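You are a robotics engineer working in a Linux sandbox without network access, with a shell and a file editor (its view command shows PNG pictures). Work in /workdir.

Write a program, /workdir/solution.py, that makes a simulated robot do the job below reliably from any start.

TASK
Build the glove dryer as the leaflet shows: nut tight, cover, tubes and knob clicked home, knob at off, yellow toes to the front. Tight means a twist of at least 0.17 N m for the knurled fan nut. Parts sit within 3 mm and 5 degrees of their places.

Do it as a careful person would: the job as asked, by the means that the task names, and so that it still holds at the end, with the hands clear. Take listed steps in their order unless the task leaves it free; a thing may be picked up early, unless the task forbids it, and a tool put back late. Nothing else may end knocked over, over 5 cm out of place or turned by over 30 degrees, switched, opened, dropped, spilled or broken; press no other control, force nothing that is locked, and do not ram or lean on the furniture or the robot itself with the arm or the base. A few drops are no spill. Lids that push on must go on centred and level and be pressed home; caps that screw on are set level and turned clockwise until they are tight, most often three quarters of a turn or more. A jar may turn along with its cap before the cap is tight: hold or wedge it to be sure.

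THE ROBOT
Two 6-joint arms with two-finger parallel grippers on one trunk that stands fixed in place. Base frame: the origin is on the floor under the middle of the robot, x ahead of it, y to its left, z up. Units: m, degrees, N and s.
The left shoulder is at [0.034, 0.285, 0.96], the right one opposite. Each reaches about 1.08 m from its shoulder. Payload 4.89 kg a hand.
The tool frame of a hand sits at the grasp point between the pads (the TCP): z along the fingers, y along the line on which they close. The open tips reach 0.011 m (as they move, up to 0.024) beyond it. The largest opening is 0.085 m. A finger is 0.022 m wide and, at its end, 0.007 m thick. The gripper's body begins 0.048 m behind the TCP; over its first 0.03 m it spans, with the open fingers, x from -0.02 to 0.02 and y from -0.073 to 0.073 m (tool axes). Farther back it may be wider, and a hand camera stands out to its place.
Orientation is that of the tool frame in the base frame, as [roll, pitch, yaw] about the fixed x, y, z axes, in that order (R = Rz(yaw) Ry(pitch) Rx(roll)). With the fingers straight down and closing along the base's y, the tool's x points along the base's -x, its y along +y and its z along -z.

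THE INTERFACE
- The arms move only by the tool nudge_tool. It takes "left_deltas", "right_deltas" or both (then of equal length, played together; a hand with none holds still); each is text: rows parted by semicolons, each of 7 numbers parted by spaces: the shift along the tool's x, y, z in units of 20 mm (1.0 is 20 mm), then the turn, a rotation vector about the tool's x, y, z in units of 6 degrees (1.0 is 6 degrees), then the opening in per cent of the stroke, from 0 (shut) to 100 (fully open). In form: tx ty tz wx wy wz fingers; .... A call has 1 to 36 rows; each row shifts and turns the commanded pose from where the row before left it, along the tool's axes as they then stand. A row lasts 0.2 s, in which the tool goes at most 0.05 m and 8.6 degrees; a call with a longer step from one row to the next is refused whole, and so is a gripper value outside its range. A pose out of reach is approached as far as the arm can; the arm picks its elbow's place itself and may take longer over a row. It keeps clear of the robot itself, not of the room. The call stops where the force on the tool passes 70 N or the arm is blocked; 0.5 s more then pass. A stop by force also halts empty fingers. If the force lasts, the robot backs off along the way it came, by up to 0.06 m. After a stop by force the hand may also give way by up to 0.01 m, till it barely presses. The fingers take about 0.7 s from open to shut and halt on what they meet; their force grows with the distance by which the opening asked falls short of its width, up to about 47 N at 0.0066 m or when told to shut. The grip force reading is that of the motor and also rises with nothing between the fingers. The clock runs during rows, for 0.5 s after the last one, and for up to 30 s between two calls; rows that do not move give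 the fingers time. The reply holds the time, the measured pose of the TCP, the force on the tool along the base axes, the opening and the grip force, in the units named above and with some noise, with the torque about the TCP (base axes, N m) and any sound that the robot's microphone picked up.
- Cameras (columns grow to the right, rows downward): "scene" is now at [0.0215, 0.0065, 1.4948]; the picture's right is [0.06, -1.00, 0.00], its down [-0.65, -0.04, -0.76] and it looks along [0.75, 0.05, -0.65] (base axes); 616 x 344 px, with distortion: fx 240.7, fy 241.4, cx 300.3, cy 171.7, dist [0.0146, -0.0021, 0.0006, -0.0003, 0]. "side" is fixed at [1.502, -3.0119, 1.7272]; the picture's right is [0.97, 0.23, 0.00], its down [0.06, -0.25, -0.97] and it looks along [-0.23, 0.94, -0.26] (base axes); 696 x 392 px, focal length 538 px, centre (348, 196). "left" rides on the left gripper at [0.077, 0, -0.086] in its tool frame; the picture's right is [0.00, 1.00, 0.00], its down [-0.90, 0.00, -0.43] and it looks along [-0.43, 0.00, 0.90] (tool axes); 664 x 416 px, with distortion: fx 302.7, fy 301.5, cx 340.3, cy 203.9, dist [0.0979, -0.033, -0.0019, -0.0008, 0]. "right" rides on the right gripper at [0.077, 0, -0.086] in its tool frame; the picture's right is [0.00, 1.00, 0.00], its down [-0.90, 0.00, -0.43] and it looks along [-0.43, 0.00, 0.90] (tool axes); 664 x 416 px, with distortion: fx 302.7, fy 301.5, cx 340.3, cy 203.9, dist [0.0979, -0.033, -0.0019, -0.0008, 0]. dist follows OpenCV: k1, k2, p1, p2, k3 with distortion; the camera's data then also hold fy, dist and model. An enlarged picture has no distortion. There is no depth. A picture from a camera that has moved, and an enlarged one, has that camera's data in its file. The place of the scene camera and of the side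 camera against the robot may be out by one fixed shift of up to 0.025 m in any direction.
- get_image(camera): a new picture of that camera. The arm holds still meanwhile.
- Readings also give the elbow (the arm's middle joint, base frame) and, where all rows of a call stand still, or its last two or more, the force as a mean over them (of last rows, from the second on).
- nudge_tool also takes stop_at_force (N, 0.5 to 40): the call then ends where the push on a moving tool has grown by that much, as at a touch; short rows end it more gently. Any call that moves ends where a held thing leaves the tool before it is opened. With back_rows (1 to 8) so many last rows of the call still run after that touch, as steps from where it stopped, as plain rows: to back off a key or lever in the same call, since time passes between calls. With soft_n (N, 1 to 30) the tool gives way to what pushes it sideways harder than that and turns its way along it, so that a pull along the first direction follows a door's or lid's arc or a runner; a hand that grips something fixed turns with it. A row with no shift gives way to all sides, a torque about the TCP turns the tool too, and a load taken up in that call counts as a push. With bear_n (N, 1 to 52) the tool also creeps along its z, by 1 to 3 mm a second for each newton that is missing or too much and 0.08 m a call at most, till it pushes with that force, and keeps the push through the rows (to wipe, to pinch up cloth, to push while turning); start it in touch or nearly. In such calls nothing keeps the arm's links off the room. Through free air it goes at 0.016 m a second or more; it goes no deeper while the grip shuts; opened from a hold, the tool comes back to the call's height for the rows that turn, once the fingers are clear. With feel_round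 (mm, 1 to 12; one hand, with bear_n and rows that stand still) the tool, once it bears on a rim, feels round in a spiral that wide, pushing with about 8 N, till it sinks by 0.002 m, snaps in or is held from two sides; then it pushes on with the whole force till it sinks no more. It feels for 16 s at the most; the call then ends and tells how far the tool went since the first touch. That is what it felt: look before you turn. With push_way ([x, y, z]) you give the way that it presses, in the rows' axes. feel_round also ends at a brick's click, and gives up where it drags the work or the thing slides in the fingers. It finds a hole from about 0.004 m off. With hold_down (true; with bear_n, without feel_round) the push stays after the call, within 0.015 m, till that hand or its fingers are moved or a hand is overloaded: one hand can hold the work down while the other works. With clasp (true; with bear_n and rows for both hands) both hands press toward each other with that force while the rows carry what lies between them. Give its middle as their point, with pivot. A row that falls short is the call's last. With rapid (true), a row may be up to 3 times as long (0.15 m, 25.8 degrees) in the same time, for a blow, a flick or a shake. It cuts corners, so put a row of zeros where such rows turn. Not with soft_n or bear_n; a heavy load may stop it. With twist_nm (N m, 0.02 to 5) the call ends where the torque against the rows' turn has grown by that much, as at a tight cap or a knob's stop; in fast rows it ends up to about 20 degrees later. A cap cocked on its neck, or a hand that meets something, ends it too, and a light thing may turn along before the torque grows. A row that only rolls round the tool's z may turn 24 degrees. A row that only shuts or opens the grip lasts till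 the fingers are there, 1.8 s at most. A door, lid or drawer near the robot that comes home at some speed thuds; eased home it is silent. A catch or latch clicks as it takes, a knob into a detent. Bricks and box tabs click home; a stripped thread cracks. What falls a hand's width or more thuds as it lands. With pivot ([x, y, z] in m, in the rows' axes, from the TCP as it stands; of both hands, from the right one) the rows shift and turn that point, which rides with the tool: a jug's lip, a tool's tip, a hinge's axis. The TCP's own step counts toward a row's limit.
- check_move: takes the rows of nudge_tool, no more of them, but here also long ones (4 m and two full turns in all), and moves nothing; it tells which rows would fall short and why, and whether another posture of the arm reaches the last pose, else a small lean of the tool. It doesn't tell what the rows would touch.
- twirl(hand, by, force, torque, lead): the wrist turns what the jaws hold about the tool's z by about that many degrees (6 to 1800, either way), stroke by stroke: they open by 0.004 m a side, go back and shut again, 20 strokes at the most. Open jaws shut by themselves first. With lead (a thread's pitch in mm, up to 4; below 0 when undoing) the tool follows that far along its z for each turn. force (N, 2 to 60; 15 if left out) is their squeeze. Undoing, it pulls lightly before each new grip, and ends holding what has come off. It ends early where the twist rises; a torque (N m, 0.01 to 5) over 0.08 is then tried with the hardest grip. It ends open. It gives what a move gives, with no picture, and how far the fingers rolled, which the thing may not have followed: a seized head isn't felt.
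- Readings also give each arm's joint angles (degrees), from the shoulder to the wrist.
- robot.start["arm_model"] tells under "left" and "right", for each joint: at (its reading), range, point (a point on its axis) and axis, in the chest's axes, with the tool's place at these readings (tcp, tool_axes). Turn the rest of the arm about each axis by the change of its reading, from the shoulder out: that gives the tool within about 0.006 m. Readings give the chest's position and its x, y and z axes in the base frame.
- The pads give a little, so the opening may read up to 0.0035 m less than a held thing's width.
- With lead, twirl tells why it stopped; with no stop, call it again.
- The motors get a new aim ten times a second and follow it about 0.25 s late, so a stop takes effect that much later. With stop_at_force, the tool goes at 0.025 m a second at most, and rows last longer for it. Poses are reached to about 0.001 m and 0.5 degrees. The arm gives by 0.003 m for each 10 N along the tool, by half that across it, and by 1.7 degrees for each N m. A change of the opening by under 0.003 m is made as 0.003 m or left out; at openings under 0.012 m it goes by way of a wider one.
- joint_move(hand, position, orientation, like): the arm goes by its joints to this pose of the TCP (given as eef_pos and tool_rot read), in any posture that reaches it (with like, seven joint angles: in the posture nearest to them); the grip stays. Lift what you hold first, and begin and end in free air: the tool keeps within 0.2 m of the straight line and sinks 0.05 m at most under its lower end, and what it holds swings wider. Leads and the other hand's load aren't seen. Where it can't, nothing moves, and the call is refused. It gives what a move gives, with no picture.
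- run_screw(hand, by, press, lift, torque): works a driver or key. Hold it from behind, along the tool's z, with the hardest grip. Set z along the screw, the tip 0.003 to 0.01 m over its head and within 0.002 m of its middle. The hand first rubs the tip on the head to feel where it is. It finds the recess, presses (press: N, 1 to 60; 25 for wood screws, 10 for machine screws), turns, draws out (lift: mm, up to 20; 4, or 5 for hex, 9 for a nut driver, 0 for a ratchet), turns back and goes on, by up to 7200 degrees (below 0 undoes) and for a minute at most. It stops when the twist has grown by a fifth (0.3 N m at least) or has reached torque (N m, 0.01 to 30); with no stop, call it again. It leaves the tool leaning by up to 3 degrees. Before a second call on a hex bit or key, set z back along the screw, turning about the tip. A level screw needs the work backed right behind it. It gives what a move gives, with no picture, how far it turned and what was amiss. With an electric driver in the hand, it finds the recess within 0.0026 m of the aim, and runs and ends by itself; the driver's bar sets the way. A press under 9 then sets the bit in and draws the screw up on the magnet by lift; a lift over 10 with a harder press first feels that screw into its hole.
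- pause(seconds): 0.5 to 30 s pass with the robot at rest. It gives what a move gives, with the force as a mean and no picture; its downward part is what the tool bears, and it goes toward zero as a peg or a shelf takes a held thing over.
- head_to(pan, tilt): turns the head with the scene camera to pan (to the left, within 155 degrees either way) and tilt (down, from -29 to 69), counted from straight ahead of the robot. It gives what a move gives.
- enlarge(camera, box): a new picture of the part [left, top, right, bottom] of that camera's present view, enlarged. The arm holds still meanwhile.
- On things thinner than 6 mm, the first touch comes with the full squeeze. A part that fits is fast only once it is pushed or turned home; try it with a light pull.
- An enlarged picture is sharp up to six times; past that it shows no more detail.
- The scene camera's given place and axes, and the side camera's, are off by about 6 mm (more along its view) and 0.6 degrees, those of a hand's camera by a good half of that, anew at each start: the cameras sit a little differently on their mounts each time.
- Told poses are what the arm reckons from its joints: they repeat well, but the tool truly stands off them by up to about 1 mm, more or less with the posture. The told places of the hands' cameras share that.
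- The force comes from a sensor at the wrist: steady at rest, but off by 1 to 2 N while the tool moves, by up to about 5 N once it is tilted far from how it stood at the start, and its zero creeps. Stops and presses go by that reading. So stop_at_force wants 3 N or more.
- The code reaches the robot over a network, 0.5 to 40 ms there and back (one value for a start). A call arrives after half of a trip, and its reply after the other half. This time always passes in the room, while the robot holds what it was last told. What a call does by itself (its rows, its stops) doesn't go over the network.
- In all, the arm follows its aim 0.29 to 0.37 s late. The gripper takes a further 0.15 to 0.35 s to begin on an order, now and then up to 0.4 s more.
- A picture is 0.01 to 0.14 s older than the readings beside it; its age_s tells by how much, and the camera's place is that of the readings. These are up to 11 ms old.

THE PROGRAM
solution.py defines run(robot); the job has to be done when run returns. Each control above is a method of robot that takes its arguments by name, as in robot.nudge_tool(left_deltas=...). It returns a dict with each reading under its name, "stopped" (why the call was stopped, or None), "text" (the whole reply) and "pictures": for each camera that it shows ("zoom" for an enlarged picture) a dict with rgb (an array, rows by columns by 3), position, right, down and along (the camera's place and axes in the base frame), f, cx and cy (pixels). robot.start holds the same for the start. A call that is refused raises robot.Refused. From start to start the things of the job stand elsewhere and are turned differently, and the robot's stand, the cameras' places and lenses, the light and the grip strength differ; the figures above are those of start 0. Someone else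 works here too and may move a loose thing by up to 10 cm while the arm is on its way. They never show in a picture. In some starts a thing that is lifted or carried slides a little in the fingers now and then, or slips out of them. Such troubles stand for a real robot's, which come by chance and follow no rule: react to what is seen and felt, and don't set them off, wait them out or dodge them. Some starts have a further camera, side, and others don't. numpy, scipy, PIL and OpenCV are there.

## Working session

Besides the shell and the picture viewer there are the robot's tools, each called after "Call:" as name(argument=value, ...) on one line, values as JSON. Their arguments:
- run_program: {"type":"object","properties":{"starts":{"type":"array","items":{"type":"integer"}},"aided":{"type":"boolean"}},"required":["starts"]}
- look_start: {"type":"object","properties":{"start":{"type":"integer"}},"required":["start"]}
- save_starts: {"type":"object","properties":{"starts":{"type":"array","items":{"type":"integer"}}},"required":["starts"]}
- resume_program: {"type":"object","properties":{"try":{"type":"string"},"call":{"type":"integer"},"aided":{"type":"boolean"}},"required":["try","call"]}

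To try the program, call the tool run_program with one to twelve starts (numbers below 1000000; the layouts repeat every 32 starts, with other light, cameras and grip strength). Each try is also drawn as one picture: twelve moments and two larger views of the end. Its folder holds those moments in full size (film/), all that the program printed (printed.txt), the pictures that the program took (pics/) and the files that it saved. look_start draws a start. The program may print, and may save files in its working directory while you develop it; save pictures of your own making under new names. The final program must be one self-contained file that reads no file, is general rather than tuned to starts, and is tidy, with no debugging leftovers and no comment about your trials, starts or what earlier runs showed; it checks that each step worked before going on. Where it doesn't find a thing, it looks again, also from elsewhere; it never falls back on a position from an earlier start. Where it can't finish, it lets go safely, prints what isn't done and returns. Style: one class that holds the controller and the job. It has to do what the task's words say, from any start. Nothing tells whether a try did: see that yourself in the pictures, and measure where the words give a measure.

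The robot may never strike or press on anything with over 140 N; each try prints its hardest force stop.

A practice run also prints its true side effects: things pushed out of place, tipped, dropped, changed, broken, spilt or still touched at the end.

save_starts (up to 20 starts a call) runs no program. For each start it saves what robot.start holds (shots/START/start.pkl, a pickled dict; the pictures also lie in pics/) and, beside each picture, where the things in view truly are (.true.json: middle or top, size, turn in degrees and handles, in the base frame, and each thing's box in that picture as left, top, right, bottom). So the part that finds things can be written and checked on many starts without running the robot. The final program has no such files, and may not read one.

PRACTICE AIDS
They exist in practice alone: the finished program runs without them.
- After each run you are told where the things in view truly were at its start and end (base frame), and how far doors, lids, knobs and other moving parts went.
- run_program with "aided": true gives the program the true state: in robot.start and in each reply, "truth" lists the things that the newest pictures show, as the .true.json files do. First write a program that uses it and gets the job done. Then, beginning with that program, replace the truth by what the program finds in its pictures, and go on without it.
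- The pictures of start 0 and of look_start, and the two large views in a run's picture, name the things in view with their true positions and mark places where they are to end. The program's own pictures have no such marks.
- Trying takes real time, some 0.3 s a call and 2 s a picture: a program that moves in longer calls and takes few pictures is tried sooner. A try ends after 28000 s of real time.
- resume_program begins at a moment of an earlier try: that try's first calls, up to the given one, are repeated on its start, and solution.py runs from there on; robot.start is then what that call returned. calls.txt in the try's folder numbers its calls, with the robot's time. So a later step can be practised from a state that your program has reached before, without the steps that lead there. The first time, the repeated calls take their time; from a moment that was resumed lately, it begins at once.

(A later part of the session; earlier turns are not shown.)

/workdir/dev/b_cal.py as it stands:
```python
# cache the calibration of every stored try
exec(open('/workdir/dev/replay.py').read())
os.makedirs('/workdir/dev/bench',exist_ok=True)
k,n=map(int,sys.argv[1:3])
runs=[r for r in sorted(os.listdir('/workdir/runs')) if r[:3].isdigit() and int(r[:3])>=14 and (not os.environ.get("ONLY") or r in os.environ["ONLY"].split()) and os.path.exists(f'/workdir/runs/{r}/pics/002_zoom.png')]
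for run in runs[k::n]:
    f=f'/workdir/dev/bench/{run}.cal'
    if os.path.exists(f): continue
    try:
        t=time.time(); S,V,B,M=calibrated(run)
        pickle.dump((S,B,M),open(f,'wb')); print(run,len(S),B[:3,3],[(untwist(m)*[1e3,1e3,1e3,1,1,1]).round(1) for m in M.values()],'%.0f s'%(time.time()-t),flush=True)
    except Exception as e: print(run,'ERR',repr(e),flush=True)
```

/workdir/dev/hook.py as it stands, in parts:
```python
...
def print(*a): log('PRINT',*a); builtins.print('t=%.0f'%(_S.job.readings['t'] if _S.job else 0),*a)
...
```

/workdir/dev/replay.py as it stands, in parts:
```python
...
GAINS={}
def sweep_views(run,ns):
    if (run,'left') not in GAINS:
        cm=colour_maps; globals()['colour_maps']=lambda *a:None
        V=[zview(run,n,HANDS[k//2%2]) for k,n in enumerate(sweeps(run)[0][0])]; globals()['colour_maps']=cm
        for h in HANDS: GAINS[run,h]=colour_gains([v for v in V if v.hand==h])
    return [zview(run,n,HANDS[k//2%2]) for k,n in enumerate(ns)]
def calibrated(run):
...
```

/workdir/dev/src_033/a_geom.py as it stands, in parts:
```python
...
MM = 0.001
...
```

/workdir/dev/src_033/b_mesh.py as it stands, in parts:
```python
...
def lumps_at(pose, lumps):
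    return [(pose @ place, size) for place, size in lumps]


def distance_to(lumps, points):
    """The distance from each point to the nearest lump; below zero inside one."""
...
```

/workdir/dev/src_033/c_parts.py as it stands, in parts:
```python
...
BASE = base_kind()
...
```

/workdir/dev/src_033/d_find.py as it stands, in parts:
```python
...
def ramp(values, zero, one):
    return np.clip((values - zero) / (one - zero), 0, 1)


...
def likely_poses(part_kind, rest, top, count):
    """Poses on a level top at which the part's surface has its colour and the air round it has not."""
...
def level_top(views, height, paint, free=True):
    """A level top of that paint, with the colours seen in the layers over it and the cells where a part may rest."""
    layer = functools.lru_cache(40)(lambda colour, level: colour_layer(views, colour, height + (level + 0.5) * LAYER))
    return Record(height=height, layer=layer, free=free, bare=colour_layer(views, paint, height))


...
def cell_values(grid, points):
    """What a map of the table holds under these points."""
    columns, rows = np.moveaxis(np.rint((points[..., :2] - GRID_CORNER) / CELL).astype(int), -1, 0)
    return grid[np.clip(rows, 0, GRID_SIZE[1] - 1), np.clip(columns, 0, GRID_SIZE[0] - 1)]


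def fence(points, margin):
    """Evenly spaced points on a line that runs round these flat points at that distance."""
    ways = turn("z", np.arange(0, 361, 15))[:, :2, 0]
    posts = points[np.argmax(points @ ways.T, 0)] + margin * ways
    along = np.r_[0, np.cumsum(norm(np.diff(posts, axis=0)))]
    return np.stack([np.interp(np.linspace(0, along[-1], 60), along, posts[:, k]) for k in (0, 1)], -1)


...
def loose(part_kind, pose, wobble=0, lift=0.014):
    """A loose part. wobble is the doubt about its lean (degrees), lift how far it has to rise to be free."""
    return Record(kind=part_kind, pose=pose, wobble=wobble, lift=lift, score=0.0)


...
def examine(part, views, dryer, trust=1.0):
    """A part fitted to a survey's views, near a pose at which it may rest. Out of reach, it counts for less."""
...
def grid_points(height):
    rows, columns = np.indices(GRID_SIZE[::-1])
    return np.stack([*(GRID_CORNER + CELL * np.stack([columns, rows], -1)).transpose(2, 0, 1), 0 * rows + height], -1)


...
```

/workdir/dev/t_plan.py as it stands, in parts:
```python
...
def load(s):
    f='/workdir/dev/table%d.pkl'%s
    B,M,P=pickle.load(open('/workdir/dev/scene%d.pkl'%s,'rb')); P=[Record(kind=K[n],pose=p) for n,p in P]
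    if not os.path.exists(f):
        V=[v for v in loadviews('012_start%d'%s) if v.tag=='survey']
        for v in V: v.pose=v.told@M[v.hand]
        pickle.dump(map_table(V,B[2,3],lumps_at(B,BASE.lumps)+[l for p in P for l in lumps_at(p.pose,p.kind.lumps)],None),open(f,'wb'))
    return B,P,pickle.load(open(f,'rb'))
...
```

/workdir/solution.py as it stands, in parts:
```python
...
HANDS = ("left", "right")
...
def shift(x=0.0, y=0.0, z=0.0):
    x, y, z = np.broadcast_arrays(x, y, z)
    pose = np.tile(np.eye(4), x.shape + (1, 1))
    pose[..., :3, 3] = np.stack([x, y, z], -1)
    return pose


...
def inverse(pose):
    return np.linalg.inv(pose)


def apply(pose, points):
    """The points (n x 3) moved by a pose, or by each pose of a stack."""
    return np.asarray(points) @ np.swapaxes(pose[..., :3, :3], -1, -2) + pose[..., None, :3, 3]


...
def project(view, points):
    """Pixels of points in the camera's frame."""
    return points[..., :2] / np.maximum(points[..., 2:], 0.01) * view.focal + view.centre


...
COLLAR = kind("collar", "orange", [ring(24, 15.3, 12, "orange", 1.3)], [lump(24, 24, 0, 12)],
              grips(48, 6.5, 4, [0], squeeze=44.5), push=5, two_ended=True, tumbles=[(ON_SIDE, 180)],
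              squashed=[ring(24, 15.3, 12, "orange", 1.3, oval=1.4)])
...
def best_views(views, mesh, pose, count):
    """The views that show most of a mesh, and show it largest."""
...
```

Call:
run_program(starts=[2029,2030,2031,2032,2033,2034,2035,2036,2037,2038])

```text
start 2029: the program ran to its end; ended at 1223 s after 663 calls; force stops 0; side effects: none; picture: runs/034_start2029/film.png
truly, at the start (base frame, m): glove dryer base middle [0.887, -0.152, 0.787], turned -89.0 degrees; fan middle [0.958, 0.134, 0.749], turned 41.0 degrees; air filter middle [0.712, 0.424, 0.759], turned 81.0 degrees; scent cartridge middle [0.644, -0.07, 0.76], turned -170.0 degrees; seal collar middle [0.778, 0.157, 0.746], turned 160.0 degrees; boot nozzle middle [0.948, 0.388, 0.77], turned 142.0 degrees; seal collar middle [0.718, 0.276, 0.746], turned -51.0 degrees; boot nozzle middle [0.834, -0.407, 0.77], turned -6.0 degrees; seal collar middle [0.822, 0.336, 0.746], turned 3.0 degrees; glove nozzle middle [0.855, 0.071, 0.781], turned 81.0 degrees; seal collar middle [0.659, 0.001, 0.746], turned 12.0 degrees; glove nozzle middle [0.726, -0.386, 0.781], turned 100.0 degrees; knurled fan nut middle [0.716, 0.004, 0.745], turned 180.0 degrees; fan cover middle [0.72, -0.279, 0.77], turned -168.0 degrees; timer knob middle [0.707, -0.125, 0.748], turned -45.0 degrees; long air tube middle [0.939, 0.286, 0.81], turned 165.0 degrees
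truly, at the end (base frame, m): glove dryer base middle [0.886, -0.152, 0.787], turned -89.0 degrees; fan middle [0.887, -0.153, 0.814], turned 24.0 degrees; air filter middle [0.886, -0.152, 0.82], turned 22.0 degrees; scent cartridge middle [0.959, -0.151, 0.821], turned 91.0 degrees; seal collar middle [0.943, -0.246, 0.807], turned 132.0 degrees; boot nozzle middle [0.925, -0.057, 0.963], turned -89.0 degrees; seal collar middle [0.832, -0.043, 0.807], turned -79.0 degrees; boot nozzle middle [0.928, -0.246, 0.963], turned -89.0 degrees; seal collar middle [0.837, -0.263, 0.807], turned -42.0 degrees; glove nozzle middle [0.837, -0.263, 0.915], turned 92.0 degrees; seal collar middle [0.94, -0.056, 0.807], turned -134.0 degrees; glove nozzle middle [0.832, -0.044, 0.915], turned -89.0 degrees; knurled fan nut middle [0.886, -0.152, 0.828], turned 150.0 degrees; fan cover middle [0.886, -0.152, 0.832], turned -152.0 degrees; timer knob middle [0.818, -0.154, 0.809], turned -88.0 degrees; long air tube middle [0.939, -0.056, 0.883], turned 137.0 degrees
trying again, as the short tube slipped out of the fingers
trying again, as the boot nozzle slipped out of the fingers
the glove dryer is built

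start 2030: the program ran to its end; ended at 1023 s after 504 calls; force stops 0; side effects: none; picture: runs/034_start2030/film.png
truly, at the start (base frame, m): glove dryer base middle [0.926, -0.143, 0.787], turned 86.0 degrees; fan middle [0.992, 0.069, 0.749], turned 171.0 degrees; air filter middle [0.626, 0.318, 0.759], turned -126.0 degrees; scent cartridge middle [0.731, -0.132, 0.76], turned -39.0 degrees; seal collar middle [0.746, 0.524, 0.746], turned -22.0 degrees; boot nozzle middle [0.861, 0.448, 0.77], turned -39.0 degrees; seal collar middle [0.817, 0.075, 0.746], turned 164.0 degrees; boot nozzle middle [0.897, -0.405, 0.77], turned -2.0 degrees; seal collar middle [0.757, 0.332, 0.746], turned 55.0 degrees; glove nozzle middle [0.732, 0.154, 0.781], turned -177.0 degrees; seal collar middle [0.661, 0.12, 0.746], turned 176.0 degrees; glove nozzle middle [0.812, -0.385, 0.781], turned -136.0 degrees; knurled fan nut middle [0.646, -0.039, 0.745], turned -167.0 degrees; fan cover middle [0.714, -0.271, 0.77], turned 175.0 degrees; timer knob middle [0.761, -0.068, 0.748], turned 150.0 degrees; long air tube middle [1.011, 0.327, 0.758], turned -29.0 degrees
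truly, at the end (base frame, m): glove dryer base middle [0.926, -0.143, 0.787], turned 86.0 degrees; fan middle [0.926, -0.142, 0.814], turned -177.0 degrees; air filter middle [0.925, -0.143, 0.82], turned -159.0 degrees; scent cartridge middle [0.853, -0.139, 0.821], turned -94.0 degrees; seal collar middle [0.865, -0.234, 0.807], turned -86.0 degrees; boot nozzle middle [0.879, -0.235, 0.963], turned 86.0 degrees; seal collar middle [0.971, -0.256, 0.807], turned 175.0 degrees; boot nozzle middle [0.891, -0.046, 0.963], turned 86.0 degrees; seal collar middle [0.877, -0.045, 0.807], turned 21.0 degrees; glove nozzle middle [0.971, -0.256, 0.915], turned 86.0 degrees; seal collar middle [0.985, -0.036, 0.807], turned -114.0 degrees; glove nozzle middle [0.985, -0.037, 0.915], turned 86.0 degrees; knurled fan nut middle [0.926, -0.143, 0.828], turned -179.0 degrees; fan cover middle [0.926, -0.143, 0.832], turned -174.0 degrees; timer knob middle [0.994, -0.148, 0.809], turned 87.0 degrees; long air tube middle [0.865, -0.234, 0.883], turned 146.0 degrees
the glove dryer is built

start 2031: the program ran to its end; ended at 1116 s after 571 calls; force stops 0; side effects: none; picture: runs/034_start2031/film.png
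truly, at the start (base frame, m): glove dryer base middle [0.88, -0.178, 0.787], turned -91.0 degrees; fan middle [0.653, 0.301, 0.749], turned -108.0 degrees; air filter middle [0.953, 0.403, 0.759], turned -155.0 degrees; scent cartridge middle [0.66, -0.165, 0.76], turned -67.0 degrees; seal collar middle [0.724, 0.279, 0.746], turned 101.0 degrees; boot nozzle middle [0.809, 0.387, 0.77], turned -45.0 degrees; seal collar middle [0.731, 0.143, 0.746], turned 124.0 degrees; boot nozzle middle [0.669, -0.432, 0.77], turned -144.0 degrees; seal collar middle [0.679, 0.38, 0.746], turned -12.0 degrees; glove nozzle middle [1.009, 0.135, 0.781], turned 173.0 degrees; seal collar middle [0.866, 0.134, 0.746], turned -1.0 degrees; glove nozzle middle [0.866, -0.429, 0.781], turned 129.0 degrees; knurled fan nut middle [0.759, 0.013, 0.745], turned -130.0 degrees; fan cover middle [0.707, -0.297, 0.77], turned -162.0 degrees; timer knob middle [0.666, -0.1, 0.748], turned -30.0 degrees; long air tube middle [1.016, 0.264, 0.758], turned 34.0 degrees
truly, at the end (base frame, m): glove dryer base middle [0.878, -0.178, 0.787], turned -92.0 degrees; fan middle [0.878, -0.179, 0.814], turned -139.0 degrees; air filter middle [0.878, -0.178, 0.82], turned 129.0 degrees; scent cartridge middle [0.951, -0.181, 0.821], turned -92.0 degrees; seal collar middle [0.829, -0.067, 0.807], turned 87.0 degrees; boot nozzle middle [0.916, -0.274, 0.963], turned -91.0 degrees; seal collar middle [0.936, -0.086, 0.807], turned 123.0 degrees; boot nozzle middle [0.921, -0.085, 0.963], turned -91.0 degrees; seal collar middle [0.823, -0.287, 0.807], turned 62.0 degrees; glove nozzle middle [0.823, -0.287, 0.915], turned -92.0 degrees; seal collar middle [0.931, -0.275, 0.807], turned 9.0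 degrees; glove nozzle middle [0.83, -0.067, 0.915], turned -92.0 degrees; fan cover middle [0.878, -0.178, 0.832], turned -149.0 degrees; timer knob middle [0.81, -0.177, 0.809], turned -91.0 degrees; long air tube middle [0.931, -0.275, 0.883], turned -2.0 degrees; long air tube middle [0.936, -0.085, 0.883], turned -150.0 degrees
trying again, as the fingers did not close on the cover as they should
the glove dryer is built

start 2032: the program ran to its end; ended at 1092 s after 525 calls; force stops 0; side effects: none; picture: runs/034_start2032/film.png
truly, at the start (base frame, m): glove dryer base middle [0.898, -0.163, 0.787], turned -91.0 degrees; fan middle [0.894, 0.228, 0.749], turned -139.0 degrees; air filter middle [0.724, 0.178, 0.759], turned -63.0 degrees; scent cartridge middle [0.728, -0.169, 0.76], turned -102.0 degrees; seal collar middle [0.784, 0.262, 0.746], turned -79.0 degrees; boot nozzle middle [1.066, 0.428, 0.77], turned -150.0 degrees; seal collar middle [0.699, 0.273, 0.746], turned 141.0 degrees; boot nozzle middle [0.837, -0.423, 0.77], turned -123.0 degrees; seal collar middle [0.715, 0.404, 0.746], turned 31.0 degrees; glove nozzle middle [0.978, 0.219, 0.781], turned -158.0 degrees; seal collar middle [0.651, 0.055, 0.746], turned -6.0 degrees; glove nozzle middle [0.707, -0.401, 0.781], turned -156.0 degrees; knurled fan nut middle [0.765, 0.047, 0.745], turned 176.0 degrees; fan cover middle [0.712, -0.247, 0.77], turned -176.0 degrees; timer knob middle [0.749, -0.007, 0.748], turned -53.0 degrees; long air tube middle [0.878, 0.342, 0.758], turned 96.0 degrees
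truly, at the end (base frame, m): glove dryer base middle [0.901, -0.164, 0.787], turned -91.0 degrees; fan middle [0.901, -0.164, 0.814], turned -110.0 degrees; air filter middle [0.901, -0.164, 0.82], turned -79.0 degrees; scent cartridge middle [0.974, -0.164, 0.821], turned -90.0 degrees; seal collar middle [0.85, -0.054, 0.807], turned -91.0 degrees; boot nozzle middle [0.94, -0.259, 0.963], turned -91.0 degrees; seal collar middle [0.955, -0.26, 0.807], turned 108.0 degrees; boot nozzle middle [0.941, -0.069, 0.963], turned -90.0 degrees; seal collar middle [0.848, -0.274, 0.807], turned -30.0 degrees; glove nozzle middle [0.848, -0.273, 0.915], turned -91.0 degrees; seal collar middle [0.957, -0.07, 0.807], turned -21.0 degrees; glove nozzle middle [0.85, -0.054, 0.915], turned -91.0 degrees; knurled fan nut middle [0.901, -0.164, 0.828], turned 167.0 degrees; fan cover middle [0.901, -0.164, 0.832], turned -161.0 degrees; timer knob middle [0.833, -0.163, 0.809], turned -88.0 degrees; long air tube middle [0.955, -0.26, 0.883], turned 170.0 degrees
the glove dryer is built

start 2033: the program ran to its end; ended at 1256 s after 723 calls; force stops 0; side effects: none; picture: runs/034_start2033/film.png
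truly, at the start (base frame, m): glove dryer base middle [0.883, -0.185, 0.787], turned -93.0 degrees; fan middle [0.717, 0.202, 0.749], turned -5.0 degrees; air filter middle [0.875, 0.195, 0.759], turned 60.0 degrees; scent cartridge middle [0.652, -0.018, 0.76], turned -52.0 degrees; seal collar middle [0.724, 0.435, 0.746], turned 123.0 degrees; boot nozzle middle [0.822, 0.386, 0.77], turned 127.0 degrees; seal collar middle [0.67, 0.132, 0.746], turned 3.0 degrees; boot nozzle middle [0.785, -0.433, 0.77], turned -132.0 degrees; seal collar middle [0.654, 0.327, 0.746], turned -143.0 degrees; glove nozzle middle [1.035, 0.065, 0.781], turned 24.0 degrees; seal collar middle [0.824, 0.295, 0.746], turned -145.0 degrees; glove nozzle middle [0.677, -0.404, 0.781], turned 112.0 degrees; knurled fan nut middle [0.725, -0.033, 0.745], turned -100.0 degrees; fan cover middle [0.702, -0.196, 0.77], turned -49.0 degrees; timer knob middle [0.686, -0.108, 0.748], turned -75.0 degrees; long air tube middle [0.966, 0.336, 0.758], turned -147.0 degrees
truly, at the end (base frame, m): glove dryer base middle [0.882, -0.185, 0.787], turned -93.0 degrees; fan middle [0.882, -0.185, 0.814], turned -60.0 degrees; air filter middle [0.881, -0.185, 0.82], turned 28.0 degrees; scent cartridge middle [0.955, -0.187, 0.821], turned -92.0 degrees; seal collar middle [0.835, -0.072, 0.807], turned -147.0 degrees; boot nozzle middle [0.918, -0.281, 0.963], turned -92.0 degrees; seal collar middle [0.933, -0.281, 0.807], turned -109.0 degrees; boot nozzle middle [0.926, -0.092, 0.963], turned -93.0 degrees; seal collar middle [0.942, -0.092, 0.807], turned -176.0 degrees; glove nozzle middle [0.826, -0.292, 0.915], turned 88.0 degrees; seal collar middle [0.826, -0.292, 0.807], turned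 -87.0 degrees; glove nozzle middle [0.836, -0.074, 0.915], turned -92.0 degrees; knurled fan nut middle [0.882, -0.185, 0.828], turned -111.0 degrees; fan cover middle [0.882, -0.185, 0.832], turned -52.0 degrees; timer knob middle [0.814, -0.182, 0.809], turned -90.0 degrees; long air tube middle [0.933, -0.282, 0.883], turned -172.0 degrees
trying again, as the collar slipped out of the fingers
trying again, as the collar slipped out of the fingers
trying again, as the collar slipped out of the fingers
trying again, as the short tube lies otherwise than it seemed
trying again, as the short tube slipped out of the fingers
the glove dryer is built

start 2034: the program ran to its end; ended at 1185 s after 608 calls; force stops 0; side effects: none; picture: runs/034_start2034/film.png
truly, at the start (base frame, m): glove dryer base middle [0.867, -0.184, 0.787], turned -95.0 degrees; fan middle [0.723, 0.073, 0.749], turned 168.0 degrees; air filter middle [0.846, 0.313, 0.759], turned -131.0 degrees; scent cartridge middle [1.021, -0.144, 0.76], turned 1.0 degrees; seal collar middle [0.689, 0.355, 0.746], turned 137.0 degrees; boot nozzle middle [0.786, 0.428, 0.77], turned 127.0 degrees; seal collar middle [1.027, 0.02, 0.746], turned 64.0 degrees; boot nozzle middle [1.127, -0.297, 0.77], turned 1.0 degrees; seal collar middle [0.691, 0.171, 0.746], turned 149.0 degrees; glove nozzle middle [0.81, 0.021, 0.781], turned 12.0 degrees; seal collar middle [0.772, 0.147, 0.746], turned 24.0 degrees; glove nozzle middle [0.851, -0.418, 0.781], turned -70.0 degrees; knurled fan nut middle [0.685, -0.016, 0.745], turned -180.0 degrees; fan cover middle [0.679, -0.232, 0.77], turned -150.0 degrees; timer knob middle [0.69, -0.123, 0.748], turned -27.0 degrees; long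 air tube middle [1.008, 0.259, 0.758], turned 21.0 degrees
truly, at the end (base frame, m): glove dryer base middle [0.867, -0.184, 0.787], turned -95.0 degrees; fan middle [0.866, -0.185, 0.814], turned 162.0 degrees; air filter middle [0.867, -0.185, 0.82], turned -46.0 degrees; scent cartridge middle [0.938, -0.191, 0.822], turned 85.0 degrees; seal collar middle [0.824, -0.07, 0.807], turned 115.0 degrees; boot nozzle middle [0.915, -0.093, 0.963], turned -95.0 degrees; seal collar middle [0.806, -0.289, 0.807], turned 58.0 degrees; boot nozzle middle [0.898, -0.282, 0.963], turned -95.0 degrees; seal collar middle [0.93, -0.094, 0.807], turned 144.0 degrees; glove nozzle middle [0.805, -0.289, 0.915], turned 85.0 degrees; seal collar middle [0.913, -0.283, 0.807], turned -26.0 degrees; glove nozzle middle [0.825, -0.07, 0.915], turned -94.0 degrees; knurled fan nut middle [0.867, -0.184, 0.828], turned -168.0 degrees; fan cover middle [0.867, -0.184, 0.832], turned -139.0 degrees; timer knob middle [0.799, -0.178, 0.809], turned -93.0 degrees; long air tube middle [0.913, -0.284, 0.883], turned 130.0 degrees
trying again, as the boot nozzle lies otherwise than it seemed
the glove dryer is built

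start 2035: the program ran to its end; ended at 1013 s after 510 calls; force stops 0; side effects: none; picture: runs/034_start2035/film.png
truly, at the start (base frame, m): glove dryer base middle [0.888, -0.187, 0.787], turned -86.0 degrees; fan middle [0.745, 0.218, 0.749], turned -130.0 degrees; air filter middle [0.772, 0.367, 0.759], turned -142.0 degrees; scent cartridge middle [0.765, -0.408, 0.76], turned -79.0 degrees; seal collar middle [0.686, 0.393, 0.746], turned -79.0 degrees; boot nozzle middle [0.863, 0.398, 0.77], turned -7.0 degrees; seal collar middle [0.725, 0.121, 0.746], turned 180.0 degrees; boot nozzle middle [0.848, -0.438, 0.77], turned 173.0 degrees; seal collar middle [0.885, 0.264, 0.746], turned 3.0 degrees; glove nozzle middle [0.666, 0.195, 0.781], turned -69.0 degrees; seal collar middle [0.686, -0.187, 0.746], turned -3.0 degrees; glove nozzle middle [0.681, -0.373, 0.781], turned -163.0 degrees; knurled fan nut middle [0.644, -0.044, 0.745], turned 164.0 degrees; fan cover middle [0.719, -0.288, 0.77], turned 174.0 degrees; timer knob middle [0.712, -0.118, 0.748], turned -93.0 degrees; long air tube middle [0.949, 0.269, 0.758], turned -176.0 degrees
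truly, at the end (base frame, m): glove dryer base middle [0.887, -0.187, 0.787], turned -85.0 degrees; fan middle [0.887, -0.186, 0.814], turned 175.0 degrees; air filter middle [0.887, -0.186, 0.82], turned 178.0 degrees; scent cartridge middle [0.96, -0.181, 0.821], turned -85.0 degrees; seal collar middle [0.844, -0.3, 0.807], turned -12.0 degrees; boot nozzle middle [0.935, -0.278, 0.963], turned -86.0 degrees; seal collar middle [0.95, -0.276, 0.807], turned -160.0 degrees; boot nozzle middle [0.919, -0.089, 0.963], turned -85.0 degrees; seal collar middle [0.827, -0.082, 0.807], turned -21.0 degrees; glove nozzle middle [0.844, -0.3, 0.915], turned 95.0 degrees; seal collar middle [0.935, -0.087, 0.807], turned -13.0 degrees; glove nozzle middle [0.827, -0.081, 0.915], turned -85.0 degrees; knurled fan nut middle [0.887, -0.187, 0.828], turned 138.0 degrees; fan cover middle [0.887, -0.187, 0.832], turned 178.0 degrees; timer knob middle [0.82, -0.192, 0.809], turned -87.0 degrees; long air tube middle [0.95, -0.277, 0.883], turned 139.0 degrees
the glove dryer is built

start 2036: the program ran to its end; ended at 1050 s after 523 calls; force stops 0; side effects: none; picture: runs/034_start2036/film.png
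truly, at the start (base frame, m): glove dryer base middle [0.871, -0.089, 0.787], turned -94.0 degrees; fan middle [0.819, 0.257, 0.749], turned -93.0 degrees; air filter middle [0.778, 0.353, 0.759], turned 96.0 degrees; scent cartridge middle [0.68, -0.076, 0.76], turned -150.0 degrees; seal collar middle [0.689, 0.419, 0.746], turned 18.0 degrees; boot nozzle middle [0.743, 0.519, 0.77], turned -119.0 degrees; seal collar middle [0.97, 0.512, 0.746], turned -128.0 degrees; boot nozzle middle [0.841, -0.345, 0.77], turned 69.0 degrees; seal collar middle [1.057, 0.257, 0.746], turned -2.0 degrees; glove nozzle middle [0.912, 0.125, 0.781], turned 13.0 degrees; seal collar middle [0.688, 0.306, 0.746], turned -77.0 degrees; glove nozzle middle [0.713, -0.3, 0.781], turned -134.0 degrees; knurled fan nut middle [0.756, 0.159, 0.745], turned 82.0 degrees; fan cover middle [0.681, -0.197, 0.77], turned -179.0 degrees; timer knob middle [0.807, 0.134, 0.748], turned -72.0 degrees; long air tube middle [1.001, 0.335, 0.81], turned 166.0 degrees
truly, at the end (base frame, m): glove dryer base middle [0.871, -0.089, 0.787], turned -94.0 degrees; fan middle [0.871, -0.088, 0.814], turned 21.0 degrees; air filter middle [0.871, -0.089, 0.82], turned 91.0 degrees; scent cartridge middle [0.944, -0.093, 0.821], turned -94.0 degrees; seal collar middle [0.919, -0.187, 0.807], turned -48.0 degrees; boot nozzle middle [0.903, -0.186, 0.963], turned -94.0 degrees; seal collar middle [0.811, -0.195, 0.807], turned 131.0 degrees; boot nozzle middle [0.916, 0.003, 0.963], turned -94.0 degrees; seal collar middle [0.826, 0.025, 0.807], turned -142.0 degrees; glove nozzle middle [0.827, 0.025, 0.915], turned -94.0 degrees; seal collar middle [0.931, 0.002, 0.807], turned -124.0 degrees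; glove nozzle middle [0.811, -0.195, 0.915], turned -94.0 degrees; knurled fan nut middle [0.871, -0.089, 0.828], turned 39.0 degrees; fan cover middle [0.871, -0.089, 0.832], turned 178.0 degrees; timer knob middle [0.803, -0.084, 0.809], turned -95.0 degrees; long air tube middle [0.932, 0.002, 0.883], turned 147.0 degrees
the glove dryer is built

start 2037: the program ran to its end; ended at 1102 s after 571 calls; force stops 0; side effects: none; picture: runs/034_start2037/film.png
truly, at the start (base frame, m): glove dryer base middle [0.903, -0.14, 0.787], turned 101.0 degrees; fan middle [0.687, 0.159, 0.749], turned -99.0 degrees; air filter middle [0.846, 0.334, 0.759], turned -131.0 degrees; scent cartridge middle [0.746, -0.348, 0.76], turned 65.0 degrees; seal collar middle [0.868, 0.444, 0.746], turned 89.0 degrees; boot nozzle middle [0.976, 0.212, 0.77], turned 130.0 degrees; seal collar middle [0.759, 0.378, 0.746], turned 24.0 degrees; boot nozzle middle [0.808, -0.396, 0.77], turned 0.0 degrees; seal collar middle [0.756, 0.273, 0.746], turned -3.0 degrees; glove nozzle middle [0.683, 0.364, 0.781], turned -105.0 degrees; seal collar middle [0.769, 0.08, 0.746], turned -75.0 degrees; glove nozzle middle [0.723, -0.432, 0.781], turned 110.0 degrees; knurled fan nut middle [0.835, 0.059, 0.745], turned 141.0 degrees; fan cover middle [0.712, -0.23, 0.77], turned 90.0 degrees; timer knob middle [0.711, -0.043, 0.748], turned -77.0 degrees; long air tube middle [0.927, 0.336, 0.758], turned -25.0 degrees
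truly, at the end (base frame, m): glove dryer base middle [0.902, -0.139, 0.787], turned 101.0 degrees; fan middle [0.901, -0.139, 0.814], turned -119.0 degrees; air filter middle [0.902, -0.139, 0.82], turned -180.0 degrees; scent cartridge middle [0.831, -0.153, 0.821], turned 101.0 degrees; seal collar middle [0.866, -0.243, 0.807], turned 40.0 degrees; boot nozzle middle [0.88, -0.24, 0.963], turned 100.0 degrees; seal collar middle [0.83, -0.056, 0.807], turned 34.0 degrees; boot nozzle middle [0.845, -0.053, 0.963], turned 101.0 degrees; seal collar middle [0.973, -0.238, 0.807], turned -50.0 degrees; glove nozzle middle [0.932, -0.021, 0.915], turned 100.0 degrees; seal collar middle [0.932, -0.022, 0.807], turned -94.0 degrees; glove nozzle middle [0.974, -0.238, 0.915], turned 101.0 degrees; knurled fan nut middle [0.902, -0.139, 0.828], turned -179.0 degrees; fan cover middle [0.902, -0.139, 0.832], turned 100.0 degrees; timer knob middle [0.969, -0.127, 0.809], turned 102.0 degrees; long air tube middle [0.866, -0.243, 0.883], turned 147.0 degrees
trying again, as the knob does not sit right
the glove dryer is built

start 2038: the program ran to its end; ended at 1555 s after 1689 calls; force stops 0; side effects: none; picture: runs/034_start2038/film.png
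truly, at the start (base frame, m): glove dryer base middle [0.881, -0.119, 0.787], turned -90.0 degrees; fan middle [0.852, 0.129, 0.749], turned -1.0 degrees; air filter middle [0.773, 0.375, 0.759], turned -156.0 degrees; scent cartridge middle [1.062, -0.115, 0.76], turned -141.0 degrees; seal collar middle [0.682, 0.423, 0.746], turned 74.0 degrees; boot nozzle middle [0.916, 0.474, 0.77], turned 121.0 degrees; seal collar middle [0.706, 0.173, 0.746], turned 81.0 degrees; boot nozzle middle [0.911, -0.362, 0.77], turned -138.0 degrees; seal collar middle [0.664, 0.324, 0.746], turned -32.0 degrees; glove nozzle middle [0.75, 0.282, 0.781], turned -152.0 degrees; seal collar middle [0.924, 0.186, 0.746], turned -152.0 degrees; glove nozzle middle [0.697, -0.332, 0.781], turned -94.0 degrees; knurled fan nut middle [0.727, 0.037, 0.745], turned 178.0 degrees; fan cover middle [0.707, -0.175, 0.77], turned -118.0 degrees; timer knob middle [0.663, -0.029, 0.748], turned -77.0 degrees; long air tube middle [0.936, 0.332, 0.758], turned -112.0 degrees
truly, at the end (base frame, m): glove dryer base middle [0.881, -0.119, 0.787], turned -90.0 degrees; fan middle [0.881, -0.119, 0.814], turned -17.0 degrees; air filter middle [0.882, -0.119, 0.82], turned -80.0 degrees; scent cartridge middle [0.954, -0.119, 0.821], turned -89.0 degrees; seal collar middle [0.682, 0.423, 0.746], turned 74.0 degrees; boot nozzle middle [0.916, 0.474, 0.77], turned 121.0 degrees; seal collar middle [0.935, -0.024, 0.807], turned 63.0 degrees; boot nozzle middle [0.911, -0.362, 0.77], turned -138.0 degrees; seal collar middle [0.829, -0.009, 0.807], turned 1.0 degrees; glove nozzle middle [0.75, 0.282, 0.781], turned -152.0 degrees; seal collar middle [0.937, -0.214, 0.807], turned 165.0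 degrees; glove nozzle middle [0.697, -0.332, 0.781], turned -94.0 degrees; knurled fan nut middle [0.881, -0.119, 0.828], turned 178.0 degrees; fan cover middle [0.881, -0.119, 0.832], turned -118.0 degrees; timer knob middle [0.813, -0.12, 0.809], turned -91.0 degrees; long air tube middle [0.936, 0.332, 0.758], turned -112.0 degrees
trying again, as the fan nut slipped out of the fingers
trying again, as no collar is in sight
trying again, as no collar is in sight
trying again, as no collar is in sight
trying again, as no collar is in sight
trying again, as no collar is in sight
trying again, as no collar is in sight
trying again, as no collar is in sight
trying again, as no collar is in sight
trying again, as no collar is in sight
trying again, as no collar is in sight
trying again, as no collar is in sight
stopped, as too many tries have failed; not done: collar, short tube, short tube, long tube, long tube, glove nozzle, glove nozzle, boot nozzle, boot nozzle
```

```bash
cd /workdir && cmp solution.py dev/cand_033.py && cp solution.py dev/final_034.py && cat > /tmp/t3.py <<'EOF'
exec(open('/workdir/dev/replay.py').read())
run='034_start2038'
S,V,B,M=calibrated(run)
pickle.dump((S,B,M),open(f'/workdir/dev/bench/{run}.cal','wb'))
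print(len(S),B[:3,3],{h:GAINS[run,h] for h in HANDS})
pose=shift(0.682,0.423,B[2,3])
ims=[]
for v in best_views(V,COLLAR.mesh,pose,8):
    c=project(v,apply(inverse(v.pose),[[0.682,0.423,0.746]]))[0]
    def crop(im,s):
        M_=np.array([[2*s,0,150-2*c[0]],[0,2*s,150-2*c[1]]],float)
        return cv2.warpAffine(im,M_,(300,300))
    a=crop(np.ascontiguousarray(v.rgb[...,::-1]),1)
    o=cv2.cvtColor(crop(v.colours['orange'],2),cv2.COLOR_GRAY2BGR)
    w=cv2.cvtColor(crop(v.colours['wood'],2),cv2.COLOR_GRAY2BGR)
    ims.append(np.vstack([a,o,w])); print(v.n,v.hand,c)
cv2.imwrite('/tmp/c2038.png',np.hstack(ims[:6]))
EOF
python3 /tmp/t3.py
```

```text
36 [ 0.8818 -0.1191  0.7397] {'left': array([1.    , 1.    , 0.9801]), 'right': array([1., 1., 1.])}
28 left [187.4939 133.5697]
27 left [607.4488 133.7755]
33 left [190.1626 244.6226]
32 left [610.4681 244.6192]
8 left [402.8426 319.5278]
38 left [125.4256 394.232 ]
37 left [545.8793 393.8924]
3 left [475.4558 305.3636]
```

View /workdir/runs/034_start2038/film.png

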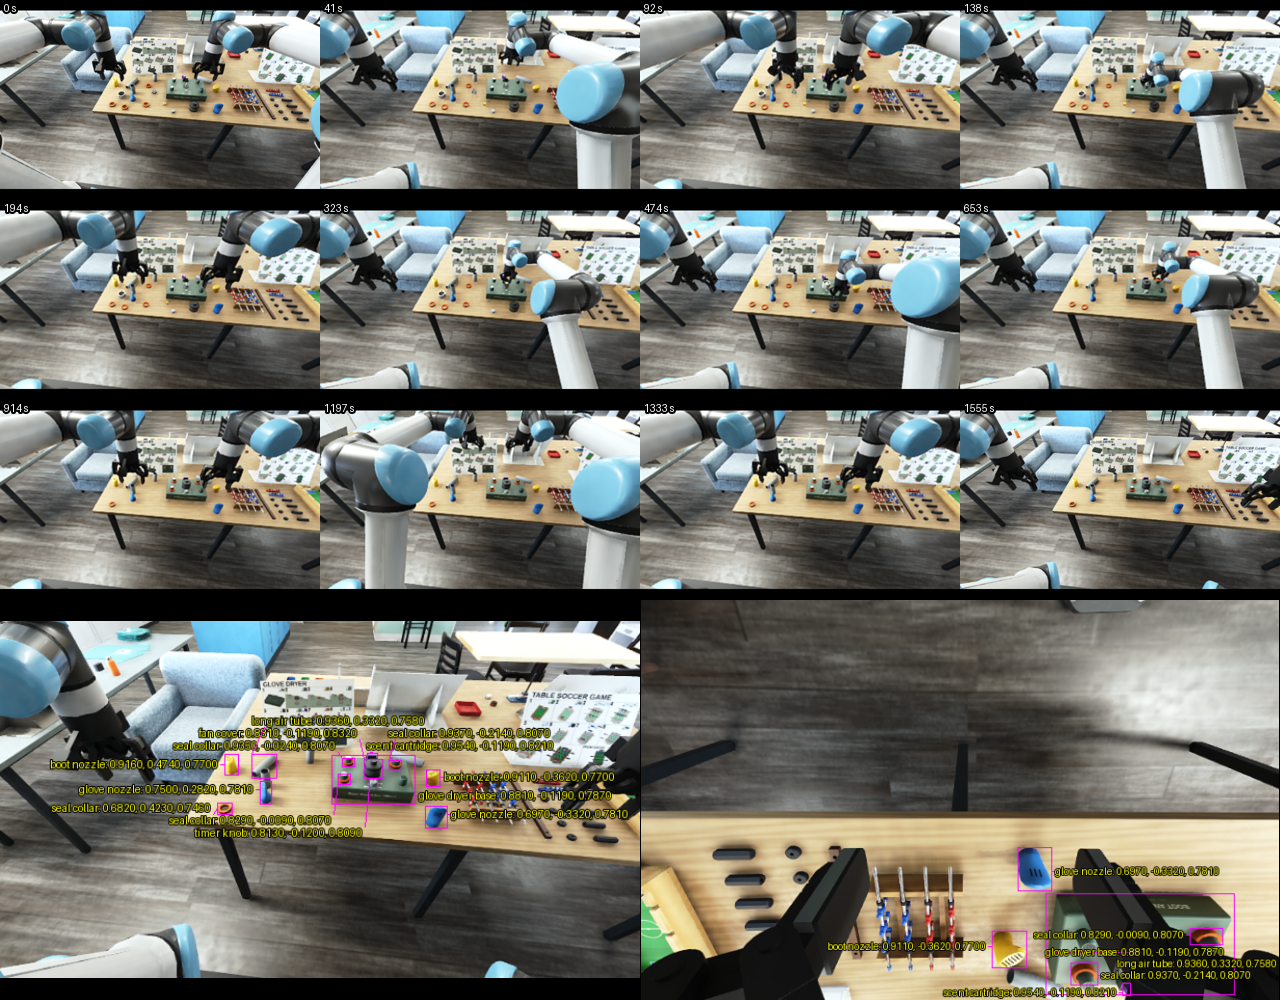

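View /tmp/c2038.png

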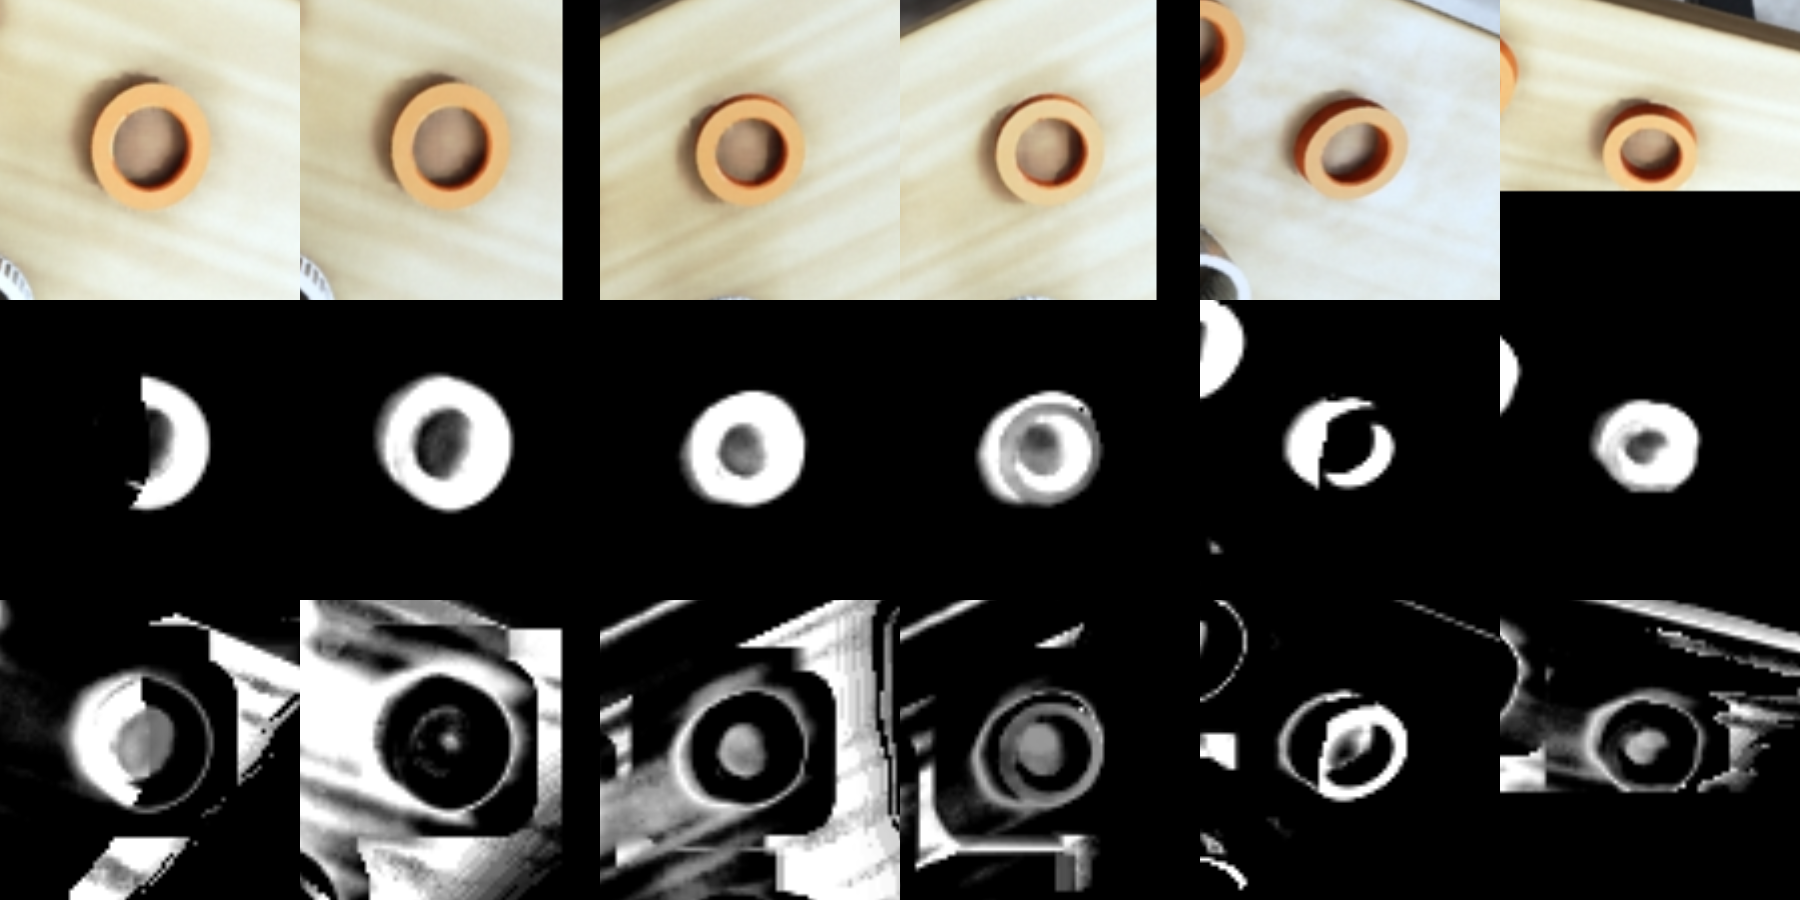

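```bash
cd /workdir && cat > /tmp/t4.py <<'EOF'
exec(open('/workdir/dev/replay.py').read())
run='034_start2038'
S,B,M=pickle.load(open(f'/workdir/dev/bench/{run}.cal','rb'))
dryer=Record(pose=B,mesh=BASE.mesh,lumps=lumps_at(B,BASE.lumps))
ims=[]
for k in (0,1,2):
    V=sweep_views(run,S[k])
    for v in V: v.pose=v.told@M[v.hand]
    top=level_top(V,B[2,3],'wood',distance_to(dryer.lumps,grid_points(B[2,3]+.01))>.005)
    for pose in likely_poses(COLLAR,COLLAR.rests[0],top,30):
        ground=cell_values(top.bare,fence(apply(pose,COLLAR.mesh.corners)[:,:2],12*MM))
        r=examine(loose(COLLAR,pose),V,dryer,1.0)
        print(k,pose[:2,3],'share %.2f trust %.2f untrusted score %.2f'%(np.mean(ground>.2),ramp(np.mean(ground>.2),.25,.65),r.score))
    ims.append(cv2.resize((top.bare.T[::-1,::-1]*255).astype(np.uint8),None,fx=1.7,fy=1.7))
cv2.imwrite('/tmp/w2038.png',np.hstack(ims))
EOF
python3 /tmp/t4.py
```

```text
0 [0.924 0.184] share 1.00 trust 1.00 untrusted score 0.70
0 [0.704 0.172] share 0.90 trust 1.00 untrusted score 0.62
0 [0.664 0.32 ] share 0.62 trust 0.92 untrusted score 0.58
0 [0.68 0.42] share 0.23 trust 0.00 untrusted score 0.59
0 [0.9  0.46] share 0.48 trust 0.58 untrusted score 0.12
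0 [ 0.92  -0.488] share 0.73 trust 1.00 untrusted score 0.11
1 [0.924 0.184] share 1.00 trust 1.00 untrusted score 0.73
1 [0.704 0.172] share 0.95 trust 1.00 untrusted score 0.62
1 [0.68 0.42] share 0.22 trust 0.00 untrusted score 0.62
1 [0.664 0.32 ] share 0.70 trust 1.00 untrusted score 0.62
1 [0.904 0.444] share 0.52 trust 0.67 untrusted score 0.11
1 [ 0.92  -0.484] share 0.72 trust 1.00 untrusted score 0.12
2 [0.924 0.184] share 1.00 trust 1.00 untrusted score 0.75
2 [0.664 0.32 ] share 0.77 trust 1.00 untrusted score 0.60
2 [0.704 0.172] share 1.00 trust 1.00 untrusted score 0.72
2 [0.68 0.42] share 0.27 trust 0.04 untrusted score 0.59
2 [0.9  0.46] share 0.43 trust 0.46 untrusted score 0.11
2 [ 0.92  -0.488] share 0.73 trust 1.00 untrusted score 0.14
```

View /tmp/w2038.png

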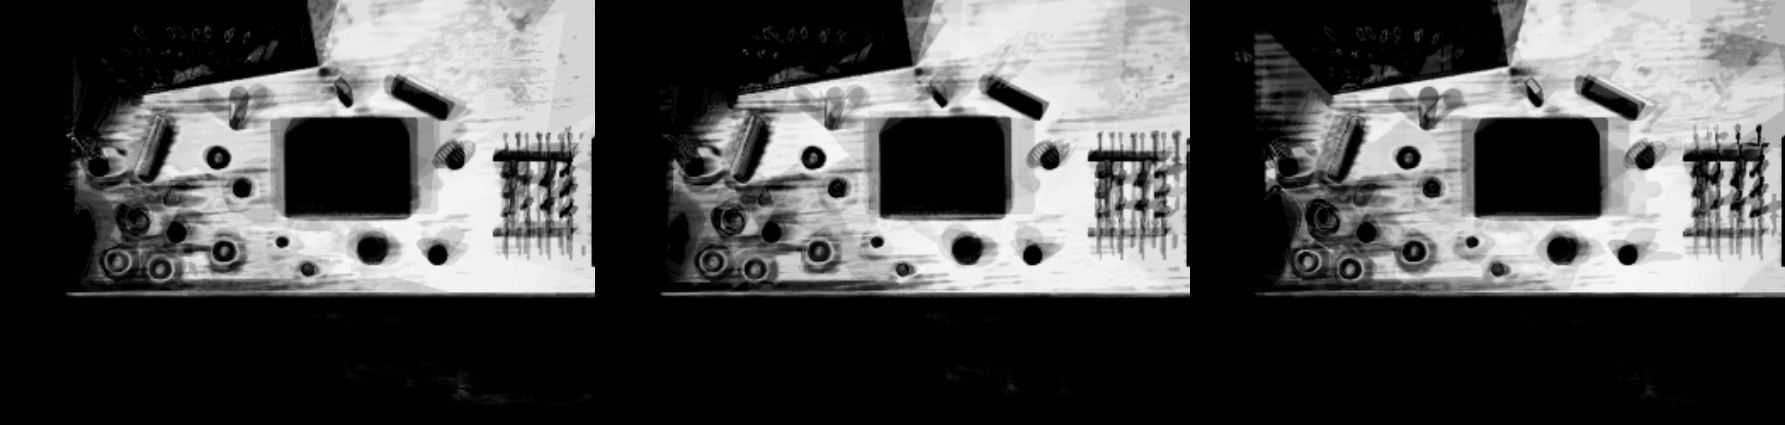

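```bash
cd /workdir && cat dev/b_job.py; cat dev/b_map.py | head -40; grep -n "clutter\|\.leaflet\|\.edge" src/*.py
```

```text
# dry run of the planner on benchmark scenes: b_job.py TAG start...
exec(open('/workdir/dev/t_job.py').read().rsplit("if __name__",1)[0])
for s in sys.argv[2:]:
    d=pickle.load(open(f'/workdir/dev/bench/{s}.{sys.argv[1]}','rb')); S,B,M=pickle.load(open(f'/workdir/dev/bench/{d["run"]}.cal','rb'))
    T=Record(height=B[2,3],**{k:d[k].astype(np.float32) for k in('edge','leaflet','clutter')})
    dry(s,B,[loose(K[c['kind']],c['pose']) for c in d['c'] if c['found']],T)
# b_map.py TAG k n [patch]: table maps anew, with the parts of bench 'new'
exec(open('/workdir/dev/replay.py').read())
tag=sys.argv[1]; k,n=map(int,sys.argv[2:4])
for f in sys.argv[4:]: exec(open(f).read())
for f in sorted(glob.glob('/workdir/dev/bench/*.new'))[k::n]:
    d=pickle.load(open(f,'rb')); S,B,M=pickle.load(open(f'/workdir/dev/bench/{d["run"]}.cal','rb')); V=sweep_views(d['run'],S[0])
    for v in V: v.pose=v.told@M[v.hand]
    T=map_table(V,B[2,3],lumps_at(B,BASE.lumps)+[l for c in d['c'] if c['found'] for l in lumps_at(c['pose'],K[c['kind']].lumps)],None)
    d.update({k:getattr(T,k).astype(np.float16) for k in('edge','leaflet','clutter')}); pickle.dump(d,open(f[:-3]+tag,'wb'))
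src/b_mesh.py:139:    edges = mesh.edges[(front[mesh.first] != front[mesh.second]) | (mesh.lines & front[mesh.first])]
src/d_find.py:461:    clutter = wide_patches(strange & maybe_top & (above < 0.25), 2)
src/d_find.py:463:                  leaflet=distance_map(leaflet), clutter=distance_map(clutter))
src/e_plan.py:12:    """The room between balls and the things on the table. Unknown clutter never quite rules a place out."""
src/e_plan.py:14:    leaflet = np.maximum(cell_values(scene.table.leaflet, points) + LEAFLET_LEAN * height, height - LEAFLET_HEIGHT)
src/e_plan.py:15:    clutter = np.maximum(cell_values(scene.table.clutter, points), height - CLUTTER_HEIGHT)
src/e_plan.py:17:    return np.minimum(known - radii, np.maximum(clutter - radii, 3 * MM))
src/e_plan.py:116:    room = np.minimum(room_at(scene, points), cell_values(scene.table.edge, points))
src/e_plan.py:253:                and min(cell_values(table.edge, corners).min(), cell_values(table.leaflet, corners).min()) > 0):
src/e_plan.py:270:    inland, height = cell_values(table.edge, feet) + 0.03, np.maximum(feet[..., 2] - table.height, 0)
src/e_plan.py:312:        spots = grid_points(0)[::20, ::20][table.edge[::20, ::20] > 0.06]
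```

```bash
cd /workdir && export ONLY="$(ls runs | grep -E '^0(28|32|33|34)_' | grep -v '033_start2012' | tr '\n' ' ')"; python3 dev/b_cal.py 0 2 > /tmp/cal0.log & python3 dev/b_cal.py 1 2 > /tmp/cal1.log; wait; cat /tmp/cal0.log /tmp/cal1.log | awk '{print $1,$2}' | sort | tr '\n' ';'
```

```text
028_start2000 2;028_start2001 2;028_start2002 13;028_start2003 2;028_start2004 3;028_start2005 5;028_start2006 2;028_start2007 4;028_start2008 2;028_start2009 4;032_start2010 5;032_start2011 3;032_start2013 3;032_start2014 5;032_start2015 3;032_start2016 2;032_start2017 3;032_start2018 6;032_start2019 2;033_start2020 2;033_start2021 2;033_start2022 2;033_start2023 3;033_start2024 4;033_start2025 2;033_start2026 3;033_start2027 5;033_start2028 2;034_start2029 5;034_start2030 2;034_start2031 3;034_start2032 2;034_start2033 6;034_start2034 3;034_start2035 2;034_start2036 2;034_start2037 2;
```

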